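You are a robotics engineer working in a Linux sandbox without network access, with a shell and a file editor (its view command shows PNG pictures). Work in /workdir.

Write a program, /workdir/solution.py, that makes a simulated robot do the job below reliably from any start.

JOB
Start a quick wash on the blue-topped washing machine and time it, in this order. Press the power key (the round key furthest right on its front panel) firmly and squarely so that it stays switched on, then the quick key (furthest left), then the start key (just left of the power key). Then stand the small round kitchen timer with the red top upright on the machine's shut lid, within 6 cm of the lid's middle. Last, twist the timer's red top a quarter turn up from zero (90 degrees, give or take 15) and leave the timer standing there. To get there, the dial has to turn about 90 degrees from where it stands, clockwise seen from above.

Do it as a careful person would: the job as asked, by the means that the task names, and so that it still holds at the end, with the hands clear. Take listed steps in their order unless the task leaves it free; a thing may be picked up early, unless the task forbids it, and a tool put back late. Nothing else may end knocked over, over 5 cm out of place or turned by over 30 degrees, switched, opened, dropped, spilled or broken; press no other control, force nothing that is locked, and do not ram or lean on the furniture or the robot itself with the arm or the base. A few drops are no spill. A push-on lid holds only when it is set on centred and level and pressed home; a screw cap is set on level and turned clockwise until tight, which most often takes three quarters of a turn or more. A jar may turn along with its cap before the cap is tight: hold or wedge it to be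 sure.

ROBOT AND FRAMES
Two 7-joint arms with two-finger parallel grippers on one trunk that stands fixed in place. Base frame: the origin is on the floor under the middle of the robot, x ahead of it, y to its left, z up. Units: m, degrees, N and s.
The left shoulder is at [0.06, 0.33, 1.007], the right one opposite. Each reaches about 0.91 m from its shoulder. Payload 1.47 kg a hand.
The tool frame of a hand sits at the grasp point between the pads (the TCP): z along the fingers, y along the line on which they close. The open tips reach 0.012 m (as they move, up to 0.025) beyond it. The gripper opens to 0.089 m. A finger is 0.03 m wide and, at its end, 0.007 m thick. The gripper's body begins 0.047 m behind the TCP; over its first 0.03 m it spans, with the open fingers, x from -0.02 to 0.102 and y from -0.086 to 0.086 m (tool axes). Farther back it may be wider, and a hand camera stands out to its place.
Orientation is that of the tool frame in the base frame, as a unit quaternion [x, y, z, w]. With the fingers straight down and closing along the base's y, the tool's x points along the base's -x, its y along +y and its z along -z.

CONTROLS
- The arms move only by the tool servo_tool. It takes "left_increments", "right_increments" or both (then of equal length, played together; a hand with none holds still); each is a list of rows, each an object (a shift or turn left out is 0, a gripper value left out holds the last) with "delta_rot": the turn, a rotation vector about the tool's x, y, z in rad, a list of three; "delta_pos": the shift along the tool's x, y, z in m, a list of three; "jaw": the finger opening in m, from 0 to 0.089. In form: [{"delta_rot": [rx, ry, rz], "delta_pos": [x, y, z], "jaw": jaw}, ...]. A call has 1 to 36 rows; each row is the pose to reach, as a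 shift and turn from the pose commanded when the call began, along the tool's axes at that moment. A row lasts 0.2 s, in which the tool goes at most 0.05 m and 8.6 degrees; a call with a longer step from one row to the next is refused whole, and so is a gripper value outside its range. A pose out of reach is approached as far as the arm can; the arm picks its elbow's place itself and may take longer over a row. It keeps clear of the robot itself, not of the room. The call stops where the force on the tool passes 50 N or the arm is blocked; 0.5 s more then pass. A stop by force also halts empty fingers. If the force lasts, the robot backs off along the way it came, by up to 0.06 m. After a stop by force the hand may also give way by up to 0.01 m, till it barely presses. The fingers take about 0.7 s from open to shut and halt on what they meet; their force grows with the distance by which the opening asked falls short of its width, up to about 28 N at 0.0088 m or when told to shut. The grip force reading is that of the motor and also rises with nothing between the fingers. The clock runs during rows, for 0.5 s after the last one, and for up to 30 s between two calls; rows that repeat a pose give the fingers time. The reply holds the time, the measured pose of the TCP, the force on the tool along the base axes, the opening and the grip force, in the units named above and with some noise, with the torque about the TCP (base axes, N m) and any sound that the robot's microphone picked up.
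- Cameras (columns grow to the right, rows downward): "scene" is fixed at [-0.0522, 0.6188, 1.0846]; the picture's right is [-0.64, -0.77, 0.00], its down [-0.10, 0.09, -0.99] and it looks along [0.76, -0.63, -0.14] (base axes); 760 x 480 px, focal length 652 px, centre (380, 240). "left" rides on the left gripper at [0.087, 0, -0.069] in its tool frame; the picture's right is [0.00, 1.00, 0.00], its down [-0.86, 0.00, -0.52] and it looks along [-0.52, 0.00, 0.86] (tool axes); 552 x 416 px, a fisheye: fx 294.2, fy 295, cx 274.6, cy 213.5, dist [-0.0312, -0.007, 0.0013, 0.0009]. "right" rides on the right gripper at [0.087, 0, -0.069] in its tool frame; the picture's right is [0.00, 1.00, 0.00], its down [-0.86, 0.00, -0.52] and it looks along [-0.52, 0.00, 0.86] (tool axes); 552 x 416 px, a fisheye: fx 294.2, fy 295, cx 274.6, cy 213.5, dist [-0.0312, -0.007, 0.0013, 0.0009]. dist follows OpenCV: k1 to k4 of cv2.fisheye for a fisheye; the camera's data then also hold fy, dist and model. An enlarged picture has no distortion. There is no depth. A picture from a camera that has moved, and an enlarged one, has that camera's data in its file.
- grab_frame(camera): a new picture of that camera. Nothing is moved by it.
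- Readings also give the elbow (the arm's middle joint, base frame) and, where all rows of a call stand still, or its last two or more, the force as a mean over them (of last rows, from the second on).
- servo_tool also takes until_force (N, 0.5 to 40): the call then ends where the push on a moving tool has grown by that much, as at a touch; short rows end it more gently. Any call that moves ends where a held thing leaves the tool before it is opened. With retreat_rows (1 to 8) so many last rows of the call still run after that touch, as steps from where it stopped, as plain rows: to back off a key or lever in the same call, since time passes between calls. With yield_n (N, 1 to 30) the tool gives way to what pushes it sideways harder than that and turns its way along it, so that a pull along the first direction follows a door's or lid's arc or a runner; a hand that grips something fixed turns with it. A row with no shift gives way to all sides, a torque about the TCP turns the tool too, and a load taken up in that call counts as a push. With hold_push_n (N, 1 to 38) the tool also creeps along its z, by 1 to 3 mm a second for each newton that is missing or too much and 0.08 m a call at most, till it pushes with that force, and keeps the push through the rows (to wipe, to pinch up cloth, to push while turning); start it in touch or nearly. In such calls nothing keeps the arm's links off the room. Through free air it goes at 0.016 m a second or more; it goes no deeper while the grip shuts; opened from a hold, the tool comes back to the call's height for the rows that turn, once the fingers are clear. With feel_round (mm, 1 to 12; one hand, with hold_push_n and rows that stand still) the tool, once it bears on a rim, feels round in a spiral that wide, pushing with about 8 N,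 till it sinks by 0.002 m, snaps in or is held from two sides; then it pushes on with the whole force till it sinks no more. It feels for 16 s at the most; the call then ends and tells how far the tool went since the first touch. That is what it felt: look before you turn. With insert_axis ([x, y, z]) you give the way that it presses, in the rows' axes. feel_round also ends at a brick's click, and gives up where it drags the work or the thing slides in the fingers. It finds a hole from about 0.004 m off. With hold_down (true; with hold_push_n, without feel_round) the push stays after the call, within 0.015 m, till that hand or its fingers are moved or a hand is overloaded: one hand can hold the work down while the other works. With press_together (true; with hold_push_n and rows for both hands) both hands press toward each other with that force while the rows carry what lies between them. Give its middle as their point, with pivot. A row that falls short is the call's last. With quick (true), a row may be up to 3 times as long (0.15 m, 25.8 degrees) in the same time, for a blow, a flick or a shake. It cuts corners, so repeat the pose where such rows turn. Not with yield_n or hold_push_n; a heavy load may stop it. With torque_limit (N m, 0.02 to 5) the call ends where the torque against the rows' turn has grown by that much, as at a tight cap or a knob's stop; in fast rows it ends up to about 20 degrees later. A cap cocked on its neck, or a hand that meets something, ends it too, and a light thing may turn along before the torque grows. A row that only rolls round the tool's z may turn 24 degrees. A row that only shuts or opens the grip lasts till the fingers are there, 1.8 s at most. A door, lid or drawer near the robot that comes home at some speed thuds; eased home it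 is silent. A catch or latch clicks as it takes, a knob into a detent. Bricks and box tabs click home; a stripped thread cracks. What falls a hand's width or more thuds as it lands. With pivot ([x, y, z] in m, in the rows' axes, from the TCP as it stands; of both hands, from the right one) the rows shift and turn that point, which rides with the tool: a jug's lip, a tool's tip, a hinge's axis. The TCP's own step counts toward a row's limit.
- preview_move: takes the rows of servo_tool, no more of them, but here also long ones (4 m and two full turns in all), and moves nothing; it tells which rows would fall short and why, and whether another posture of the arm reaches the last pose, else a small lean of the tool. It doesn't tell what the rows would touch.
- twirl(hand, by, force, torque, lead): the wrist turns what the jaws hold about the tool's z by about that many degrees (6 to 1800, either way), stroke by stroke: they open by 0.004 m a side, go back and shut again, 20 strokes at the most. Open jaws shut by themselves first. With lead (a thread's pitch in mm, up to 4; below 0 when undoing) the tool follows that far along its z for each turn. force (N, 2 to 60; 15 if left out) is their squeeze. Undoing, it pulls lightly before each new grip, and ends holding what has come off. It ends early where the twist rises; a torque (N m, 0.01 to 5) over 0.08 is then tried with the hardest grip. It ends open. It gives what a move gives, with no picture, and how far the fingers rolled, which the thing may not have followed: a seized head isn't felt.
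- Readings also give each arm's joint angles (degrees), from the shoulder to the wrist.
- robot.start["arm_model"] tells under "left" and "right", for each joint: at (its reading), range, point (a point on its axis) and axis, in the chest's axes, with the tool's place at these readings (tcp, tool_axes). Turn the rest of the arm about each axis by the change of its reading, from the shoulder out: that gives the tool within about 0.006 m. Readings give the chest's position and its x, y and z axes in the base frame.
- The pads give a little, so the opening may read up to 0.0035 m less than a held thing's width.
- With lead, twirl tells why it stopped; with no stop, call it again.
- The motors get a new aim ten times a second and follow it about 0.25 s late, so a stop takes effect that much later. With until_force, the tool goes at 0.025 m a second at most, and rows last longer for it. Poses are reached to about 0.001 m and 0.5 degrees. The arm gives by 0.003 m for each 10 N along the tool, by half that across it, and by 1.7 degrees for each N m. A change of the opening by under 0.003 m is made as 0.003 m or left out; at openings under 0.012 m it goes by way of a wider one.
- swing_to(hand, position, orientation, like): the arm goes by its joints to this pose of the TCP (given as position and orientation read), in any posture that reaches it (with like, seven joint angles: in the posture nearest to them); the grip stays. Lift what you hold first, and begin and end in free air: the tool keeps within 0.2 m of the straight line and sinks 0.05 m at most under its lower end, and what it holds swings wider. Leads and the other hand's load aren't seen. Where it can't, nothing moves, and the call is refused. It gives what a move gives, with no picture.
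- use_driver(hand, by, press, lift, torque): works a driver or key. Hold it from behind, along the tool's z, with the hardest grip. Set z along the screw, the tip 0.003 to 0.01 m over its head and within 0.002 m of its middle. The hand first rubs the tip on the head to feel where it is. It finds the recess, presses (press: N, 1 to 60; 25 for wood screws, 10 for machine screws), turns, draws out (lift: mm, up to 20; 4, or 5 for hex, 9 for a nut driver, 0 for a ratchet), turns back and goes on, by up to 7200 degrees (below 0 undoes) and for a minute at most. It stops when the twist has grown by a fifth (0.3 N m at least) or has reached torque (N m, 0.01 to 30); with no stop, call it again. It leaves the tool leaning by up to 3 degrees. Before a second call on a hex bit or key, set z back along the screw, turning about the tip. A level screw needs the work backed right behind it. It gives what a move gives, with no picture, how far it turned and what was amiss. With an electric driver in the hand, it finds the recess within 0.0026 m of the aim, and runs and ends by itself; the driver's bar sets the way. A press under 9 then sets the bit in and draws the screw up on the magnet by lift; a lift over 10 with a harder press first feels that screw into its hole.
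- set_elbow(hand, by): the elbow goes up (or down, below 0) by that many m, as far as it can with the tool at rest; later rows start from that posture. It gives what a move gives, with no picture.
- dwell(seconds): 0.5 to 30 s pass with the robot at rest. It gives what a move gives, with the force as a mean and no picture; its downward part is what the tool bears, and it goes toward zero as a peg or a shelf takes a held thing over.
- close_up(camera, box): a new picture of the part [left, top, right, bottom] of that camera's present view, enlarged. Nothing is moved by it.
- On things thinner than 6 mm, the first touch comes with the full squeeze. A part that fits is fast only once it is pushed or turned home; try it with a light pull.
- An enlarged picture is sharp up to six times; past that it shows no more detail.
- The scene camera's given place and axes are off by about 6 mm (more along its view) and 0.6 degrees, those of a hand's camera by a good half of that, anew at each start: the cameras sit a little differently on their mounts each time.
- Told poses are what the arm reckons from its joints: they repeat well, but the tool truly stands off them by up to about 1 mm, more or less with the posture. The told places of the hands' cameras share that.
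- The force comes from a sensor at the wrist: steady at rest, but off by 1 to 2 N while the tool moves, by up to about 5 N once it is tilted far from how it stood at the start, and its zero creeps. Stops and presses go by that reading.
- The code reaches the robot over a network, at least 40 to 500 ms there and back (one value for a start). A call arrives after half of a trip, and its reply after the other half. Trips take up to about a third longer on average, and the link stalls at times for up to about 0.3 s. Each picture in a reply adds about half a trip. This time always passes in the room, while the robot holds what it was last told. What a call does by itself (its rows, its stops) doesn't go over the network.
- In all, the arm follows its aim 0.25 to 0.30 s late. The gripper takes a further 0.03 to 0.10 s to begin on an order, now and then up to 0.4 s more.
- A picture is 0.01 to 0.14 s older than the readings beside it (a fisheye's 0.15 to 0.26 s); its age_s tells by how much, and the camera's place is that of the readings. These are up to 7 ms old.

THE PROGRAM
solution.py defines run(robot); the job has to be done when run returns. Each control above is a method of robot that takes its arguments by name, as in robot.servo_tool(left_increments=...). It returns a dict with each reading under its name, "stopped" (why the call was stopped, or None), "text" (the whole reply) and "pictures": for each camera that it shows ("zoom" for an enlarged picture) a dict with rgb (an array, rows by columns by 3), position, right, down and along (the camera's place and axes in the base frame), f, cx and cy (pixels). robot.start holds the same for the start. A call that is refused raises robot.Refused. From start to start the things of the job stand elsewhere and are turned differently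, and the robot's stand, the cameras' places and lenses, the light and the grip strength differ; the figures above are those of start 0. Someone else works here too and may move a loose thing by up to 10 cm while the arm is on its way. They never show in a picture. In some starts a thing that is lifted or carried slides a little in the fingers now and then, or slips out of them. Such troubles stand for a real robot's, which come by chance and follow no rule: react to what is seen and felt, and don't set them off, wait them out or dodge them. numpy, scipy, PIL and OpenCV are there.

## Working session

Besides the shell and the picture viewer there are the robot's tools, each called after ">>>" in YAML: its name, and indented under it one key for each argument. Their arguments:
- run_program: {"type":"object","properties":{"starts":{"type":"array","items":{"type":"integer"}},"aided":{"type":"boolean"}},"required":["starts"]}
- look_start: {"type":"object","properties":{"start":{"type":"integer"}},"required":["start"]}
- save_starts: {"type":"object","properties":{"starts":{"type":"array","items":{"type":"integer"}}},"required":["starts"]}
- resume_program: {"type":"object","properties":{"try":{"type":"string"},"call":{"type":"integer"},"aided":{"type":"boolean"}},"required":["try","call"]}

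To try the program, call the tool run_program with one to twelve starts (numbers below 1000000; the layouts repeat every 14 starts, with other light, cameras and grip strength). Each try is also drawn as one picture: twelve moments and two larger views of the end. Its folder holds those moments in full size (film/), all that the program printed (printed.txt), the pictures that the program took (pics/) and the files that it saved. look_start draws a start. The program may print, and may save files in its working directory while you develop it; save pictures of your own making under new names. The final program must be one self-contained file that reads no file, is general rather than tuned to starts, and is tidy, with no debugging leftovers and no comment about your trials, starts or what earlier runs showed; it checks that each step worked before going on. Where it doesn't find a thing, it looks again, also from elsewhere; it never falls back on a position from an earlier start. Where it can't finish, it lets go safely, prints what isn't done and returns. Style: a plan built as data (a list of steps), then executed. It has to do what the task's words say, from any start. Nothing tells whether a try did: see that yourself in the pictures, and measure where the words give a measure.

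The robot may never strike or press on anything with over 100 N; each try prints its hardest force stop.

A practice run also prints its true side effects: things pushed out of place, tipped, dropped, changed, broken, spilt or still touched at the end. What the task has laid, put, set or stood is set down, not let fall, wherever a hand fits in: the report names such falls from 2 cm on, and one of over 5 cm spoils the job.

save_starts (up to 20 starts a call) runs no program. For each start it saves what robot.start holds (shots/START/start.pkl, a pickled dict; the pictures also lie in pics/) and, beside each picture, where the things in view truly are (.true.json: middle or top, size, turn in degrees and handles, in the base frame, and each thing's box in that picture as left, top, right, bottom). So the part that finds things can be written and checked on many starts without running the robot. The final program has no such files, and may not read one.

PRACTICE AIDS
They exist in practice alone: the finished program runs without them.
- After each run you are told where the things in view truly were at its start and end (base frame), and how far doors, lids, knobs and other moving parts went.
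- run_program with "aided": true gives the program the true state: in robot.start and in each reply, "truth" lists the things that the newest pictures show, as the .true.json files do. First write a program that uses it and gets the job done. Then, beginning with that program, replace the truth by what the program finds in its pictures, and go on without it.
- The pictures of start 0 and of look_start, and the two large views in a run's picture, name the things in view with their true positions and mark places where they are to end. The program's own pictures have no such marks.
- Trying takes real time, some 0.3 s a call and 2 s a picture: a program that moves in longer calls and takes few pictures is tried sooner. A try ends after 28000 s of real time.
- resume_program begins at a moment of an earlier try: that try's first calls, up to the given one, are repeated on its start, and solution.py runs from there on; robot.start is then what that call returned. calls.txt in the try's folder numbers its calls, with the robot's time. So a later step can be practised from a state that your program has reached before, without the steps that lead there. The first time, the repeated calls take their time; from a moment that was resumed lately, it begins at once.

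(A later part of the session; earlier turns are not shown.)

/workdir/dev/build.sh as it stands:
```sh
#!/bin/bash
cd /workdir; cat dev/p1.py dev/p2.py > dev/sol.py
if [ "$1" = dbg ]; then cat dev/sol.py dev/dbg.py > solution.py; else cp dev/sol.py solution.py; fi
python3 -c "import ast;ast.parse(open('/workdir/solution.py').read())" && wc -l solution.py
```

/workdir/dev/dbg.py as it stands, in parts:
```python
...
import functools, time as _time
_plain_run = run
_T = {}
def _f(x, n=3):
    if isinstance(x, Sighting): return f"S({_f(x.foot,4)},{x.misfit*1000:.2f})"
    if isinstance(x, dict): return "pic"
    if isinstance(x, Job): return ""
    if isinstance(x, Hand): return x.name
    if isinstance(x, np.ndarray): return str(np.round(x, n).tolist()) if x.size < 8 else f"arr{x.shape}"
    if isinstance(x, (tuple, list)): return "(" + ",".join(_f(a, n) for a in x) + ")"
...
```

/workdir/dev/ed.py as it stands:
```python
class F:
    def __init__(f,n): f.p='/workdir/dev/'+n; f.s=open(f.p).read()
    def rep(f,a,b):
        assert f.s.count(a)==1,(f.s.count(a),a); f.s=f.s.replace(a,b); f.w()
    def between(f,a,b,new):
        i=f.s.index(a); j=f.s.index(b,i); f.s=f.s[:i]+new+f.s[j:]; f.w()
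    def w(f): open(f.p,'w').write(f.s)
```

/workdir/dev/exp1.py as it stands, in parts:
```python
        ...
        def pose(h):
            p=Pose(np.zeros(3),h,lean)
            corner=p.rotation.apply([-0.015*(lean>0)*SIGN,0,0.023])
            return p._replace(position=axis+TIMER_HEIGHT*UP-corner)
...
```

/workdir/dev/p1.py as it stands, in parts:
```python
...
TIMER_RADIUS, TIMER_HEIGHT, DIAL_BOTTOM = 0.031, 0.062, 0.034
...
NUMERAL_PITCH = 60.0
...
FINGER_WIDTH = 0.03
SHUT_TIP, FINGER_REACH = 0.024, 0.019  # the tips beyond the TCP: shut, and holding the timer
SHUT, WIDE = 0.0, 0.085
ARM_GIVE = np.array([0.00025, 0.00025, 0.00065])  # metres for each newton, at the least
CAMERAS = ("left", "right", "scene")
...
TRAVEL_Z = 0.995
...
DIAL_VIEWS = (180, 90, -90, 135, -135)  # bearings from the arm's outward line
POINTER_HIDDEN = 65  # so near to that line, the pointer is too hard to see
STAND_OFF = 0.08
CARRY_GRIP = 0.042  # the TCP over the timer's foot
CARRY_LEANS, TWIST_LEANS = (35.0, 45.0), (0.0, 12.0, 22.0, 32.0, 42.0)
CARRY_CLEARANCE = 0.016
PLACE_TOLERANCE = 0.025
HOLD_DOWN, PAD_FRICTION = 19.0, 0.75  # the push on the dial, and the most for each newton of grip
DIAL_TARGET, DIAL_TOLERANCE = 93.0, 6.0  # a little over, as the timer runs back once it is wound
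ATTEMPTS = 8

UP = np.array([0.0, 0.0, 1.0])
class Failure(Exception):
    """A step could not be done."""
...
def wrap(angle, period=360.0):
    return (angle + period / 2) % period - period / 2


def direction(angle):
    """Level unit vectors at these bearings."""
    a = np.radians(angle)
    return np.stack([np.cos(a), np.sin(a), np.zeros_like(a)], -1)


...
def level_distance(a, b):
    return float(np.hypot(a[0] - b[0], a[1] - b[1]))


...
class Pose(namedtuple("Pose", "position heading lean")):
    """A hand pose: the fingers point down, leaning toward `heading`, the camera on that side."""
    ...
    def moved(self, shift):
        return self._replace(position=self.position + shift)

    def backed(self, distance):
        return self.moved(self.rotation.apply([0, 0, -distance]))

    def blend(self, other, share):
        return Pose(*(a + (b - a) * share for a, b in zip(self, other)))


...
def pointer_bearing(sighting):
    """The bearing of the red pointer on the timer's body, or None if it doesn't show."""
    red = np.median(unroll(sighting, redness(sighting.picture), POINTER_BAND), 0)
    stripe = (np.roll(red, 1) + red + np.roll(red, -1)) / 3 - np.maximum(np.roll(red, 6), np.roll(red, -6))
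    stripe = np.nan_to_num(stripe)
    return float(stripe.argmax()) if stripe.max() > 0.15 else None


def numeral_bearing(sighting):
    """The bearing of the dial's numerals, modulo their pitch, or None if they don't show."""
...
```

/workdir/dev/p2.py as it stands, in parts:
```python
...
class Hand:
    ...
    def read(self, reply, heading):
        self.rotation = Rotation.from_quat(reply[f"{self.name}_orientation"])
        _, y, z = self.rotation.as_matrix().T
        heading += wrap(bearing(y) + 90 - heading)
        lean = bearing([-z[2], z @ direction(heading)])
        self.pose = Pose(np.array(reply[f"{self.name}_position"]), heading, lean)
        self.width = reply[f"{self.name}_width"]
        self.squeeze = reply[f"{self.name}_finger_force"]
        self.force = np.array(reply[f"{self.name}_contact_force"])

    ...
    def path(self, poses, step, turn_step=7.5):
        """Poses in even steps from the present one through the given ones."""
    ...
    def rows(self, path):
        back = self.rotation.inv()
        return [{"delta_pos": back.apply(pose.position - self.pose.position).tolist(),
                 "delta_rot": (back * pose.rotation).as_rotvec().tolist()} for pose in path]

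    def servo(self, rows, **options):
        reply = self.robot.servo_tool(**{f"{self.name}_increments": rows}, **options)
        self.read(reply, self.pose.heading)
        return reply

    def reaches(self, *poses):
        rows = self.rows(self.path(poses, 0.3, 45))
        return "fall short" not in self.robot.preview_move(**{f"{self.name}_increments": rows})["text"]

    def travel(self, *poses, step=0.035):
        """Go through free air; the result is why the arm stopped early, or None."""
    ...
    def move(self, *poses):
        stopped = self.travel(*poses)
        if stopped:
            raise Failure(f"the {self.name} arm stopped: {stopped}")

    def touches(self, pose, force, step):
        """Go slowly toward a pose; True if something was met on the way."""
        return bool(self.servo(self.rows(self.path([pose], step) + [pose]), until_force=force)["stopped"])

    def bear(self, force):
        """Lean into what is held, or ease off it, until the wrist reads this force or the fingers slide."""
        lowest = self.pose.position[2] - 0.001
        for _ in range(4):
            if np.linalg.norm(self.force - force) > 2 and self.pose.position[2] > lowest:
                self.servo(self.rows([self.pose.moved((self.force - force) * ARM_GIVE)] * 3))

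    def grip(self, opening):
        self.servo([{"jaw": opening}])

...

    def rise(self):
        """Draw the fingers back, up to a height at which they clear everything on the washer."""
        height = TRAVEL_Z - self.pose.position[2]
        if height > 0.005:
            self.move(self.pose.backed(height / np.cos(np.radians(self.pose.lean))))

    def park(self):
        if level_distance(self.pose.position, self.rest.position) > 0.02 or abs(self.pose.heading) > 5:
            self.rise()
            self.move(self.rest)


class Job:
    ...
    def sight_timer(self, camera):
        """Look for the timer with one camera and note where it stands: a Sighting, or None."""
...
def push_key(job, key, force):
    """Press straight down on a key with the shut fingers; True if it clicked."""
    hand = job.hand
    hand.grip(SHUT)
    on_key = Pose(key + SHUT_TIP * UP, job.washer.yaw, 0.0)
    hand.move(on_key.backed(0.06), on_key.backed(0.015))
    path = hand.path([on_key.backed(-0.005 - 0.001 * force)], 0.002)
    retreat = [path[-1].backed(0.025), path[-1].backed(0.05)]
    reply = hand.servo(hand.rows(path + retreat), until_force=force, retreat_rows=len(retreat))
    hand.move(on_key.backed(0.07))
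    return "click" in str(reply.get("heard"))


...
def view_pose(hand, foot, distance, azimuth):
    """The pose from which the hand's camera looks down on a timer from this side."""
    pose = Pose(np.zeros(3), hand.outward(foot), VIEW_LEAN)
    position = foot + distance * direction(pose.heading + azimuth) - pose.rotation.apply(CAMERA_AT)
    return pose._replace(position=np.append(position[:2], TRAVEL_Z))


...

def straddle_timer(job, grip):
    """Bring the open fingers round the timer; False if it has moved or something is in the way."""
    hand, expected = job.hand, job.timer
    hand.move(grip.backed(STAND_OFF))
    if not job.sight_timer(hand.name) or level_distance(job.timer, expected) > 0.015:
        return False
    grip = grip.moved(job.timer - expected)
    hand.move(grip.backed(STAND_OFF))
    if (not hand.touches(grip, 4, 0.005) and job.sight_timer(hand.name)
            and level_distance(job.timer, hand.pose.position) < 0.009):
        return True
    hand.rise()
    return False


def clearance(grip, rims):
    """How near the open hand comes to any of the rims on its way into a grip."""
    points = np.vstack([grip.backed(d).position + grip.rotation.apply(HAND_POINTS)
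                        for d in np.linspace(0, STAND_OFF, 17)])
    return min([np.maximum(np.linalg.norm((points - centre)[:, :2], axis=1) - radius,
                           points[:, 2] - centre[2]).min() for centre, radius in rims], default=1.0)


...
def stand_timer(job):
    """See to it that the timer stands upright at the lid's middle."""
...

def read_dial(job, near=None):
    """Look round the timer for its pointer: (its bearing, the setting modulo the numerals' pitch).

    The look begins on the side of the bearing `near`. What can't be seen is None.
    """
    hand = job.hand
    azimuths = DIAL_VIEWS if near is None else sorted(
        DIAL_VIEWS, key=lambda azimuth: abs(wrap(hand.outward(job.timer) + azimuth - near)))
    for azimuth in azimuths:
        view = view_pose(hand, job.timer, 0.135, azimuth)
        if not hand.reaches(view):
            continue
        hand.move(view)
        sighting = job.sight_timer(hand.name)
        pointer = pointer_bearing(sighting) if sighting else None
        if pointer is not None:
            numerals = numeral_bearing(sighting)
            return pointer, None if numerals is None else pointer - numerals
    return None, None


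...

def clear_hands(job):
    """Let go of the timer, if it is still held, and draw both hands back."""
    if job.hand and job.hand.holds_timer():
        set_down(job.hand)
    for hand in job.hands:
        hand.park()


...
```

```bash
cd /workdir/dev && cp p1.py p1_pinch.py && cp p2.py p2_pinch.py && cat > e2.py <<'E'
from ed import F
a=F('p1.py'); b=F('p2.py')
a.rep('''SHUT_TIP, FINGER_REACH = 0.024, 0.019  # the tips beyond the TCP: shut, and holding the timer
SHUT, WIDE = 0.0, 0.085
''','''FINGER_REACH = 0.024  # the tips beyond the TCP, when shut or nearly
SHUT, NARROW, WIDE = 0.0, 0.036, 0.085
''')
a.rep('POINTER_HIDDEN = 65  # so near to that line, the pointer is too hard to see\n','')
a.between('HOLD_DOWN, PAD','ATTEMPTS','''HOLD_DOWN = 25.0
LONGEST_STROKE = 50.0  # under the numerals' pitch, so that the next reading is unambiguous
STROKE_LOSS = 5.0  # to slip, and to the wound timer running back
DIAL_TARGET, DIAL_TOLERANCE = 91.0, 7.0
''')
a.rep('''    def blend(self''','''    def risen(self):
        """Backed up to a height at which the fingers clear everything on the washer."""
        return self.backed((TRAVEL_Z - self.position[2]) / np.cos(np.radians(self.lean)))

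    def blend(self''')
b.rep('''        self.squeeze = reply[f"{self.name}_finger_force"]
''','')
b.between('    def bear(self','    def grip(self','''    def bear(self, force):
        """Lean on what is touched until the wrist reads this force, unless the hand sinks."""
        lowest = self.pose.position[2] - 0.003
        for _ in range(4):
            if np.linalg.norm(self.force - force) > 2.5 and self.pose.position[2] > lowest:
                self.servo(self.rows([self.pose.moved((self.force - force) * ARM_GIVE)] * 3))

''')
b.between('    def rise(self','    def park(self','''    def rise(self):
        if self.pose.position[2] < TRAVEL_Z - 0.005:
            self.move(self.pose.risen())

''')
b.rep("key + SHUT_TIP * UP","key + FINGER_REACH * UP")
b.between('def read_dial','def clear_hands','''def read_dial(job, near):
    """Look round the timer for its pointer: (its bearing, the setting modulo the numerals' pitch).

    The look begins on the side of the bearing `near`, if given. What can't be seen is None.
    """
    hand = job.hand
    azimuths = DIAL_VIEWS if near is None else sorted(
        DIAL_VIEWS, key=lambda azimuth: abs(wrap(hand.outward(job.timer) + azimuth - near)))
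    for azimuth in azimuths:
        view = view_pose(hand, job.timer, 0.135, azimuth)
        if not hand.reaches(view):
            continue
        hand.move(view)
        sighting = job.sight_timer(hand.name)
        if sighting:
            pointer, numerals = pointer_bearing(sighting), numeral_bearing(sighting)
            if pointer is not None and numerals is not None:
                return pointer, pointer - numerals
    return None, None


def plan_stroke(job, angle, tip_height):
    """The first and last pose of the most upright clockwise stroke round the timer that is in reach."""
    hand = job.hand
    outward = hand.outward(job.timer)
    for lean in STROKE_LEANS:
        tips = FINGER_REACH * np.cos(np.radians(lean)) + FINGER_WIDTH / 2 * np.sin(np.radians(lean))
        poses = [Pose(job.timer + (tip_height + tips) * UP, outward + side * angle / 2, lean)
                 for side in (1, -1)]
        first, last = (pose.moved(0.008 * direction(outward)) for pose in poses)
        if hand.reaches(first.risen(), first, last, last.risen()):
            return poses
    raise Failure("the timer is out of reach")


def turn_timer(job, angle):
    """Turn the whole timer clockwise where it stands, holding dial and body together."""
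    hand = job.hand
    first, last = plan_stroke(job, angle, DIAL_BOTTOM / 3)
    if straddle_timer(job, first):
        hand.grip(SHUT)
        hand.travel(hand.pose._replace(heading=last.heading))
        hand.grip(WIDE)
        hand.rise()


def twist_dial(job, angle):
    """Twist the red top with both fingertips, pushing so that the body stays: how far the hand turned."""
    hand = job.hand
    first, last = plan_stroke(job, angle, TIMER_HEIGHT)
    first = aim_at_timer(job, first, first.risen())
    if first is None:
        return 0.0
    hand.grip(NARROW)
    hand.move(first.moved(0.008 * UP))
    unloaded = hand.force
    if hand.touches(first.moved(-0.008 * UP), 4, 0.002) and abs(hand.pose.position - first.position)[2] < 0.005:
        hand.bear(unloaded + HOLD_DOWN * UP)
        hand.servo(hand.rows(hand.path([hand.pose._replace(heading=last.heading)], 0.01, 4.0)))
    turned = first.heading - hand.pose.heading
    hand.travel(hand.pose.moved(0.04 * UP), step=0.01)
    hand.grip(WIDE)
    hand.rise()
    return turned


def wind_timer(job):
    """Wind the timer until its dial reads a quarter turn and it still stands at the lid's middle."""
    setting, pointer = 0.0, None
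    for _ in range(ATTEMPTS):
        pointer, reading = read_dial(job, pointer)
        if reading is not None:
            setting += wrap(reading - setting, NUMERAL_PITCH)
        if level_distance(job.timer, job.lid_middle) > PLACE_TOLERANCE:
            pointer = None
        elif reading is None:
            turn_timer(job, 90)
        elif abs(setting - DIAL_TARGET) <= DIAL_TOLERANCE:
            print(f"the dial reads {setting:.0f} degrees")
            return
        else:
            stroke = np.clip(DIAL_TARGET + STROKE_LOSS - setting, -LONGEST_STROKE, LONGEST_STROKE)
            setting += twist_dial(job, stroke) / 2  # the middle of where the dial can now stand
        stand_timer(job)
    raise Failure("the dial doesn't read a quarter turn")


''')
b.between('def straddle_timer','def clearance','''def aim_at_timer(job, pose, stand_off):
    """Look at the timer from a stand-off: the pose corrected to where it stands, or None if it has moved."""
    expected = job.timer
    job.hand.move(stand_off)
    if job.sight_timer(job.hand.name) and level_distance(job.timer, expected) < 0.015:
        return pose.moved(job.timer - expected)
    return None


def straddle_timer(job, grip):
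    """Bring the open fingers round the timer; False if it has moved or something is in the way."""
    hand = job.hand
    grip = aim_at_timer(job, grip, grip.backed(STAND_OFF))
    if grip:
        hand.move(grip.backed(STAND_OFF))
        if (not hand.touches(grip, 4, 0.005) and job.sight_timer(hand.name)
                and level_distance(job.timer, hand.pose.position) < 0.009):
            return True
    hand.rise()
    return False


''')
a.rep("CARRY_LEANS, TWIST_LEANS","CARRY_LEANS, STROKE_LEANS")
d=F('dbg.py')
d.rep('_plain_run = run\n','''_plain_run = run
import builtins as _b
_LOG = open("log.txt", "w")
def print(*a, **k):
    _b.print(*a, file=_LOG, flush=True)
    s = str(a[0]) if a else ""
    if s.startswith(("stopped", "not done", "the dial", "the hands")): _b.print(*a)
''')
E
python3 e2.py && ./build.sh dbg; python3 -m pyflakes sol.py
```

```text
973 solution.py
python3.13: No module named pyflakes
```

>>> run_program:
  starts: [13,5,3,9,2,23]
  aided: true

```text
start 13: the program ran to its end; ended at 232 s after 183 calls; force stops 0; side effects: none; picture: runs/014_start13/film.png
truly, at the start (base frame, m): washer power key middle [0.492, -0.301, 0.865], slid to -0.0 (shut 0.0, open 0.002); washer quick key middle [0.453, -0.003, 0.865], slid to -0.0 (shut 0.0, open 0.002); washer start key middle [0.481, -0.216, 0.865], slid to -0.0 (shut 0.0, open 0.002); kitchen timer middle [0.742, 0.199, 0.87], turned -171.0 degrees; washing machine middle [0.677, -0.125, 0.446], turned -83.0 degrees; dial middle [0.742, 0.199, 0.901], turned to 0.0 degrees (shut 0.0, open 355.0); fried fish piece middle [0.645, 0.348, 0.884], turned -90.0 degrees
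truly, at the end (base frame, m): washer power key middle [0.492, -0.301, 0.865], slid to -0.0 (shut 0.0, open 0.002); washer quick key middle [0.453, -0.003, 0.865], slid to -0.0 (shut 0.0, open 0.002); washer start key middle [0.481, -0.216, 0.865], slid to -0.0 (shut 0.0, open 0.002); kitchen timer middle [0.682, -0.124, 0.897], turned 171.0 degrees; washing machine middle [0.677, -0.125, 0.446], turned -83.0 degrees; dial middle [0.682, -0.124, 0.928], turned to 90.9 degrees (shut 0.0, open 355.0); prawn cracker packet middle [0.702, 0.474, 1.281], turned -165.0 degrees; leftovers bowl middle [0.667, 0.348, 0.885], turned -87.0 degrees; ladle middle [0.747, 0.388, 1.038], turned -83.0 degrees; sweets packet middle [0.779, 0.367, 1.247], turned -83.0 degrees; bamboo basket middle [0.757, 0.556, 1.249], turned -83.0 degrees; pebble tile middle [0.714, 0.304, 0.848], turned -84.0 degrees
truly, parts that move: washer power key slides from 0 (shut) to 2 (open) mm: -0 at the start, -0 to -0 on the way, -0 at the end; washer quick key slides from 0 (shut) to 2 (open) mm: -0 at the start, -0 to -0 on the way, -0 at the end; washer start key slides from 0 (shut) to 2 (open) mm: -0 at the start, -0 to -0 on the way, -0 at the end; dial turns from 0 (shut) to 355 (open) degrees: 0 at the start, 0 to 92.5 on the way, 90.9 at the end; washer lid turns from 0 (shut) to 92 (open) degrees: -0 at the start, -0 to -0 on the way, -0 at the end; washer drum turns from 0 (shut) to 360 (open) degrees: 1077.2 at the start, 1077.2 to 1077.2 on the way, 1077.2 at the end
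the dial reads 90 degrees

start 5: the program ran to its end; ended at 246 s after 183 calls; force stops 0; side effects: none; picture: runs/014_start5/film.png
truly, at the start (base frame, m): washer power key middle [0.542, -0.251, 0.865], slid to -0.0 (shut 0.0, open 0.002); washer quick key middle [0.503, 0.047, 0.865], slid to -0.0 (shut 0.0, open 0.002); washer start key middle [0.531, -0.166, 0.865], slid to -0.0 (shut 0.0, open 0.002); kitchen timer middle [0.711, 0.256, 0.87], turned 138.0 degrees; washing machine middle [0.727, -0.075, 0.446], turned -83.0 degrees; dial middle [0.711, 0.256, 0.901], turned to 0.0 degrees (shut 0.0, open 355.0)
truly, at the end (base frame, m): washer power key middle [0.542, -0.251, 0.865], slid to -0.0 (shut 0.0, open 0.002); washer quick key middle [0.503, 0.047, 0.865], slid to -0.0 (shut 0.0, open 0.002); washer start key middle [0.531, -0.166, 0.865], slid to -0.0 (shut 0.0, open 0.002); kitchen timer middle [0.733, -0.076, 0.897], turned 10.0 degrees; washing machine middle [0.727, -0.075, 0.446], turned -83.0 degrees; dial middle [0.733, -0.076, 0.928], turned to 92.6 degrees (shut 0.0, open 355.0); fried fish piece middle [0.695, 0.398, 0.884], turned -90.0 degrees; leftovers bowl middle [0.717, 0.397, 0.885], turned -87.0 degrees; fried fish piece middle [0.718, 0.398, 0.873], turned -91.0 degrees; fried fish piece middle [0.737, 0.398, 0.885], turned -92.0 degrees
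truly, parts that move: washer power key slides from 0 (shut) to 2 (open) mm: -0 at the start, -0 to -0 on the way, -0 at the end; washer quick key slides from 0 (shut) to 2 (open) mm: -0 at the start, -0 to -0 on the way, -0 at the end; washer start key slides from 0 (shut) to 2 (open) mm: -0 at the start, -0 to -0 on the way, -0 at the end; dial turns from 0 (shut) to 355 (open) degrees: 0 at the start, 0 to 94.3 on the way, 92.6 at the end; washer lid turns from 0 (shut) to 92 (open) degrees: -0 at the start, -0 to -0 on the way, -0 at the end; washer drum turns from 0 (shut) to 360 (open) degrees: 1232.3 at the start, 1232.3 to 1232.3 on the way, 1232.3 at the end
the dial reads 92 degrees

start 3: the program ran to its end; ended at 224 s after 147 calls; force stops 0; side effects: none; picture: runs/014_start3/film.png
truly, at the start (base frame, m): washer power key middle [0.592, -0.251, 0.865], slid to -0.0 (shut 0.0, open 0.002); washer quick key middle [0.553, 0.047, 0.865], slid to -0.0 (shut 0.0, open 0.002); washer start key middle [0.581, -0.166, 0.865], slid to -0.0 (shut 0.0, open 0.002); kitchen timer middle [0.842, 0.244, 0.87], turned 56.0 degrees; washing machine middle [0.777, -0.075, 0.446], turned -83.0 degrees; dial middle [0.842, 0.244, 0.901], turned to 0.0 degrees (shut 0.0, open 355.0)
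truly, at the end (base frame, m): washer power key middle [0.592, -0.251, 0.865], slid to -0.0 (shut 0.0, open 0.002); washer quick key middle [0.553, 0.047, 0.865], slid to -0.0 (shut 0.0, open 0.002); washer start key middle [0.581, -0.166, 0.865], slid to -0.0 (shut 0.0, open 0.002); kitchen timer middle [0.784, -0.078, 0.897], turned 52.0 degrees; washing machine middle [0.777, -0.075, 0.446], turned -83.0 degrees; dial middle [0.784, -0.078, 0.928], turned to 92.6 degrees (shut 0.0, open 355.0)
truly, parts that move: washer power key slides from 0 (shut) to 2 (open) mm: -0 at the start, -0 to -0 on the way, -0 at the end; washer quick key slides from 0 (shut) to 2 (open) mm: -0 at the start, -0 to -0 on the way, -0 at the end; washer start key slides from 0 (shut) to 2 (open) mm: -0 at the start, -0 to -0 on the way, -0 at the end; dial turns from 0 (shut) to 355 (open) degrees: 0 at the start, 0 to 94.4 on the way, 92.6 at the end; washer lid turns from 0 (shut) to 92 (open) degrees: -0 at the start, -0 to -0 on the way, -0 at the end; gas regulator tap turns from 0 (shut) to 90 (open) degrees: 90 at the start, 90 to 90 on the way, 90 at the end; washer drum turns from 0 (shut) to 360 (open) degrees: 1157.1 at the start, 1157.1 to 1157.1 on the way, 1157.1 at the end
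the dial reads 93 degrees

start 9: the program ran to its end; ended at 179 s after 141 calls; force stops 0; side effects: none; picture: runs/014_start9/film.png
truly, at the start (base frame, m): washer power key middle [0.542, -0.251, 0.865], slid to -0.0 (shut 0.0, open 0.002); washer quick key middle [0.503, 0.047, 0.865], slid to -0.0 (shut 0.0, open 0.002); washer start key middle [0.531, -0.166, 0.865], slid to -0.0 (shut 0.0, open 0.002); kitchen timer middle [0.773, 0.265, 0.87], turned -158.0 degrees; washing machine middle [0.727, -0.075, 0.446], turned -83.0 degrees; dial middle [0.773, 0.265, 0.901], turned to 0.0 degrees (shut 0.0, open 355.0)
truly, at the end (base frame, m): washer power key middle [0.542, -0.251, 0.865], slid to -0.0 (shut 0.0, open 0.002); washer quick key middle [0.503, 0.047, 0.865], slid to -0.0 (shut 0.0, open 0.002); washer start key middle [0.531, -0.166, 0.865], slid to -0.0 (shut 0.0, open 0.002); kitchen timer middle [0.73, -0.076, 0.897], turned -144.0 degrees; washing machine middle [0.727, -0.075, 0.446], turned -83.0 degrees; dial middle [0.73, -0.076, 0.928], turned to 86.8 degrees (shut 0.0, open 355.0); leftovers bowl middle [0.717, 0.398, 0.885], turned -87.0 degrees; prawn cracker packet middle [0.752, 0.524, 1.281], turned -165.0 degrees
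truly, parts that move: washer power key slides from 0 (shut) to 2 (open) mm: -0 at the start, -0 to -0 on the way, -0 at the end; washer quick key slides from 0 (shut) to 2 (open) mm: -0 at the start, -0 to -0 on the way, -0 at the end; washer start key slides from 0 (shut) to 2 (open) mm: -0 at the start, -0 to -0 on the way, -0 at the end; dial turns from 0 (shut) to 355 (open) degrees: 0 at the start, 0 to 88.2 on the way, 86.8 at the end; washer lid turns from 0 (shut) to 92 (open) degrees: -0 at the start, -0 to -0 on the way, -0 at the end; washer drum turns from 0 (shut) to 360 (open) degrees: 1068 at the start, 1068 to 1068 on the way, 1068 at the end
the dial reads 86 degrees

start 2: the program ran to its end; ended at 204 s after 152 calls; force stops 0; side effects: none; picture: runs/014_start2/film.png
truly, at the start (base frame, m): washer power key middle [0.277, -0.561, 0.865], slid to -0.0 (shut 0.0, open 0.002); washer quick key middle [0.46, -0.323, 0.865], slid to -0.0 (shut 0.0, open 0.002); washer start key middle [0.329, -0.493, 0.865], slid to -0.0 (shut 0.0, open 0.002); kitchen timer middle [0.855, -0.397, 0.87], turned 136.0 degrees; washing machine middle [0.532, -0.567, 0.446], turned -128.0 degrees; dial middle [0.855, -0.397, 0.901], turned to 0.0 degrees (shut 0.0, open 355.0); washer lid middle [0.55, -0.581, 0.873], turned to -0.0 degrees (shut 0.0, open 92.0)
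truly, at the end (base frame, m): washer power key middle [0.277, -0.561, 0.865], slid to -0.0 (shut 0.0, open 0.002); washer quick key middle [0.46, -0.323, 0.865], slid to -0.0 (shut 0.0, open 0.002); washer start key middle [0.329, -0.493, 0.865], slid to -0.0 (shut 0.0, open 0.002); kitchen timer middle [0.534, -0.572, 0.897], turned 112.0 degrees; washing machine middle [0.532, -0.567, 0.446], turned -128.0 degrees; dial middle [0.534, -0.572, 0.928], turned to 94.0 degrees (shut 0.0, open 355.0); washer lid middle [0.55, -0.581, 0.873], turned to -0.0 degrees (shut 0.0, open 92.0)
truly, parts that move: washer power key slides from 0 (shut) to 2 (open) mm: -0 at the start, -0 to -0 on the way, -0 at the end; washer quick key slides from 0 (shut) to 2 (open) mm: -0 at the start, -0 to -0 on the way, -0 at the end; washer start key slides from 0 (shut) to 2 (open) mm: -0 at the start, -0 to -0 on the way, -0 at the end; dial turns from 0 (shut) to 355 (open) degrees: 0 at the start, 0 to 95.4 on the way, 94 at the end; washer lid turns from 0 (shut) to 92 (open) degrees: -0 at the start, -0 to -0 on the way, -0 at the end; washer drum turns from 0 (shut) to 360 (open) degrees: 1193.7 at the start, 1193.7 to 1193.7 on the way, 1193.7 at the end
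the dial reads 93 degrees

start 23: the program ran to its end; ended at 270 s after 245 calls; force stops 0; side effects: none; picture: runs/014_start23/film.png
truly, at the start (base frame, m): washer power key middle [0.542, -0.251, 0.865], slid to -0.0 (shut 0.0, open 0.002); washer quick key middle [0.503, 0.047, 0.865], slid to -0.0 (shut 0.0, open 0.002); washer start key middle [0.531, -0.166, 0.865], slid to -0.0 (shut 0.0, open 0.002); kitchen timer middle [0.773, 0.265, 0.87], turned -158.0 degrees; washing machine middle [0.727, -0.075, 0.446], turned -83.0 degrees; dial middle [0.773, 0.265, 0.901], turned to 0.0 degrees (shut 0.0, open 355.0)
truly, at the end (base frame, m): washer power key middle [0.542, -0.251, 0.865], slid to -0.0 (shut 0.0, open 0.002); washer quick key middle [0.503, 0.047, 0.865], slid to -0.0 (shut 0.0, open 0.002); washer start key middle [0.531, -0.166, 0.865], slid to -0.0 (shut 0.0, open 0.002); kitchen timer middle [0.726, -0.07, 0.897], turned -149.0 degrees; washing machine middle [0.727, -0.075, 0.446], turned -83.0 degrees; dial middle [0.726, -0.07, 0.928], turned to 39.2 degrees (shut 0.0, open 355.0); leftovers bowl middle [0.717, 0.397, 0.885], turned -87.0 degrees; prawn cracker packet middle [0.752, 0.524, 1.281], turned -165.0 degrees
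truly, parts that move: washer power key slides from 0 (shut) to 2 (open) mm: -0 at the start, -0 to -0 on the way, -0 at the end; washer quick key slides from 0 (shut) to 2 (open) mm: -0 at the start, -0 to -0 on the way, -0 at the end; washer start key slides from 0 (shut) to 2 (open) mm: -0 at the start, -0 to -0 on the way, -0 at the end; dial turns from 0 (shut) to 355 (open) degrees: 0 at the start, 0 to 49.3 on the way, 39.2 at the end; washer lid turns from 0 (shut) to 92 (open) degrees: -0 at the start, -0 to -0 on the way, -0 at the end
stopped: the dial doesn't read a quarter turn
not done: wind the timer a quarter turn; take the hands clear
```

```bash
cd /workdir/runs && ls 014_start23; cat > ../dev/sm.sh <<'E'
#!/bin/bash
for r in "$@"; do echo == $r; grep -E "likeness|push_key.*False|read_dial|twist_dial|turn_timer|straddle_timer.*False|sight_timer -> None|stopped|plan_carry|REFUSED|plan_stroke" /workdir/runs/$r/log.txt | grep -v "changed by as much" | cut -c1-200; done
E
chmod +x ../dev/sm.sh; ../dev/sm.sh 014_start23 014_start13 014_start5
```

```text
calls.txt
film
film.png
log.txt
pics
printed.txt
solution.py
== 014_start23
 plan_carry(,()) -> (([0.772, 0.265, 0.894],-45.232,35.000),([0.731, -0.072, 0.922],-30.948,35.000)) 
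 read_dial -> (122.000,120.961) TRUE [0.725, -0.069, 0.88] ptr 121.0 tilt 0 dial 0.1
 plan_stroke(,50.000,0.062) -> (([0.725, -0.072, 0.969],46.190,12.000),([0.725, -0.072, 0.969],-3.810,12.000)) 
 twist_dial(,50.000) -> 0.136 
 read_dial -> (121.000,120.184) TRUE [0.725, -0.069, 0.88] ptr 120.0 tilt 0 dial 0.1
 plan_stroke(,50.000,0.062) -> (([0.725, -0.072, 0.969],46.203,12.000),([0.725, -0.072, 0.969],-3.797,12.000)) 
 twist_dial(,50.000) -> 0.360 
 read_dial -> (121.000,120.122) TRUE [0.725, -0.069, 0.88] ptr 120.0 tilt 0 dial 0.1
 plan_stroke(,50.000,0.062) -> (([0.725, -0.072, 0.969],46.193,12.000),([0.725, -0.072, 0.969],-3.807,12.000)) 
  #142 t175.3 r n7   at[0.7235, -0.0722, 0.9717] F[-0.1, 0.3, 0.6] T-0.02 w0.0364/0.1 q[19, 44, 8, 57, -13, 69, 31] ['stopped in row 5 (right hand): the held thing left the tool; the commanded pose is
 twist_dial(,50.000) -> 49.647 
 read_dial -> (121.000,107.801) TRUE [0.726, -0.07, 0.88] ptr 121.0 tilt 0 dial 47.9
 plan_stroke(,48.199,0.062) -> (([0.725, -0.073, 0.969],45.230,12.000),([0.725, -0.073, 0.969],-2.969,12.000)) 
 twist_dial(,48.199) -> -0.186 
 read_dial -> (122.000,107.184) TRUE [0.726, -0.07, 0.88] ptr 121.0 tilt 0 dial 46.2
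 plan_stroke(,48.816,0.062) -> (([0.725, -0.073, 0.969],45.543,12.000),([0.725, -0.073, 0.969],-3.273,12.000)) 
 twist_dial(,48.816) -> -0.336 
 read_dial -> (121.000,104.209) TRUE [0.726, -0.07, 0.88] ptr 121.0 tilt 0 dial 44.4
 plan_stroke(,50.000,0.062) -> (([0.726, -0.073, 0.969],46.113,12.000),([0.726, -0.073, 0.969],-3.887,12.000)) 
 twist_dial(,50.000) -> -0.162 
 read_dial -> (121.000,102.675) TRUE [0.726, -0.07, 0.88] ptr 121.0 tilt 0 dial 42.8
 plan_stroke(,50.000,0.062) -> (([0.726, -0.073, 0.969],46.095,12.000),([0.726, -0.073, 0.969],-3.905,12.000)) 
 twist_dial(,50.000) -> 0.024 
 read_dial -> (121.000,100.791) TRUE [0.726, -0.07, 0.88] ptr 121.0 tilt 0 dial 40.9
 plan_stroke(,50.000,0.062) -> (([0.726, -0.073, 0.969],46.085,12.000),([0.726, -0.073, 0.969],-3.915,12.000)) 
 twist_dial(,50.000) -> -0.072 
stopped: the dial doesn't read a quarter turn
== 014_start13
 plan_carry(,()) -> (([0.741, 0.2, 0.893],-20.818,35.000),([0.681, -0.123, 0.922],-36.127,35.000)) 
 read_dial -> (82.000,59.023) TRUE [0.681, -0.124, 0.88] ptr 83.0 tilt 0 dial 0.1
 plan_stroke(,50.000,0.062) -> (([0.68, -0.126, 0.966],43.179,0.000),([0.68, -0.126, 0.966],-6.821,0.000)) 
  #102 t141.9 r n7   at[0.678, -0.1263, 0.9771] F[0.2, 0.2, -0.6] T0.01 w0.0359/0.1 q[12, 40, 12, 60, -8, 82, 29] ['stopped in row 5 (right hand): the held thing left the tool; the commanded pose is n
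 twist_dial(,50.000) -> 49.833 
 read_dial -> (82.000,98.166) TRUE [0.68, -0.125, 0.88] ptr 83.0 tilt 0 dial 39.2
 plan_stroke(,50.000,0.062) -> (([0.679, -0.126, 0.966],43.207,0.000),([0.679, -0.126, 0.966],-6.793,0.000)) 
  #124 t166.4 r n13   at[0.6799, -0.1249, 0.9659] F[-0.1, -0.1, 2.2] T0.03 w0.0355/0.0 q[8, 38, 17, 65, -10, 77, 0] ['stopped in row 6 (right hand): the held thing left the tool; the commanded pose is
 twist_dial(,50.000) -> 19.553 
 read_dial -> (81.000,110.815) TRUE [0.681, -0.124, 0.88] ptr 82.0 tilt 0 dial 52.6
 plan_stroke(,45.185,0.062) -> (([0.68, -0.126, 0.966],40.821,0.000),([0.68, -0.126, 0.966],-4.364,0.000)) 
  #147 t192.4 r n12   at[0.6807, -0.1246, 0.9668] F[-1.2, 0.2, 4.0] T0.0 w0.0281/0.1 q[8, 38, 18, 65, -11, 77, 15] ['stopped in row 9 (right hand): the held thing left the tool; the commanded pose is 
 twist_dial(,45.185) -> 31.869 
 read_dial -> (80.000,73.001) TRUE [0.682, -0.123, 0.88] ptr 81.0 tilt 0 dial 74.4
 plan_stroke(,22.999,0.062) -> (([0.681, -0.125, 0.966],29.754,0.000),([0.681, -0.125, 0.966],6.755,0.000)) 
  #171 t219.3 r n7   at[0.6797, -0.125, 0.9754] F[0.6, 0.6, -0.1] T0.01 w0.0374/0.6 q[8, 40, 18, 60, -12, 81, 17] ['stopped in row 5 (right hand): the held thing left the tool; the commanded pose is n
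 twist_dial(,22.999) -> 22.880 
 read_dial -> (80.000,90.325) TRUE [0.682, -0.124, 0.88] ptr 81.0 tilt 0 dial 91.3
== 014_start5
 plan_carry(,()) -> (([0.709, 0.256, 0.893],3.507,35.000),([0.733, -0.075, 0.922],-31.056,35.000)) 
 read_dial -> (None,None) TRUE [0.732, -0.074, 0.88] ptr 10.0 tilt 0 dial 1.0
 plan_stroke(,90,0.011) -> (([0.733, -0.073, 0.918],65.863,12.000),([0.733, -0.073, 0.918],-24.137,12.000)) 
 turn_timer(,90) -> None 
 read_dial -> (280.000,300.304) TRUE [0.733, -0.075, 0.88] ptr 280.0 tilt 0 dial 1.0
 plan_stroke(,50.000,0.062) -> (([0.733, -0.076, 0.969],45.710,12.000),([0.733, -0.076, 0.969],-4.290,12.000)) 
  #146 t201.5 r n7   at[0.7308, -0.0764, 0.975] F[-0.3, 0.1, -0.2] T-0.01 w0.0365/0.1 q[22, 46, 0, 51, -7, 72, 28] ['stopped in row 5 (right hand): the held thing left the tool; the commanded pose is 
 twist_dial(,50.000) -> 49.595 
 read_dial -> (280.000,287.707) TRUE [0.733, -0.076, 0.88] ptr 281.0 tilt 0 dial 48.9
 plan_stroke(,48.293,0.062) -> (([0.733, -0.077, 0.969],44.772,12.000),([0.733, -0.077, 0.969],-3.521,12.000)) 
  #171 t232.6 r n7   at[0.7308, -0.0781, 0.9748] F[-0.3, -0.3, 0.1] T0.02 w0.0365/0.1 q[23, 46, -2, 52, -4, 72, 26] ['stopped in row 5 (right hand): the held thing left the tool; the commanded pose is
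 twist_dial(,48.293) -> 47.859 
 read_dial -> (280.000,272.264) TRUE [0.733, -0.076, 0.88] ptr 280.0 tilt 0 dial 93.0
```

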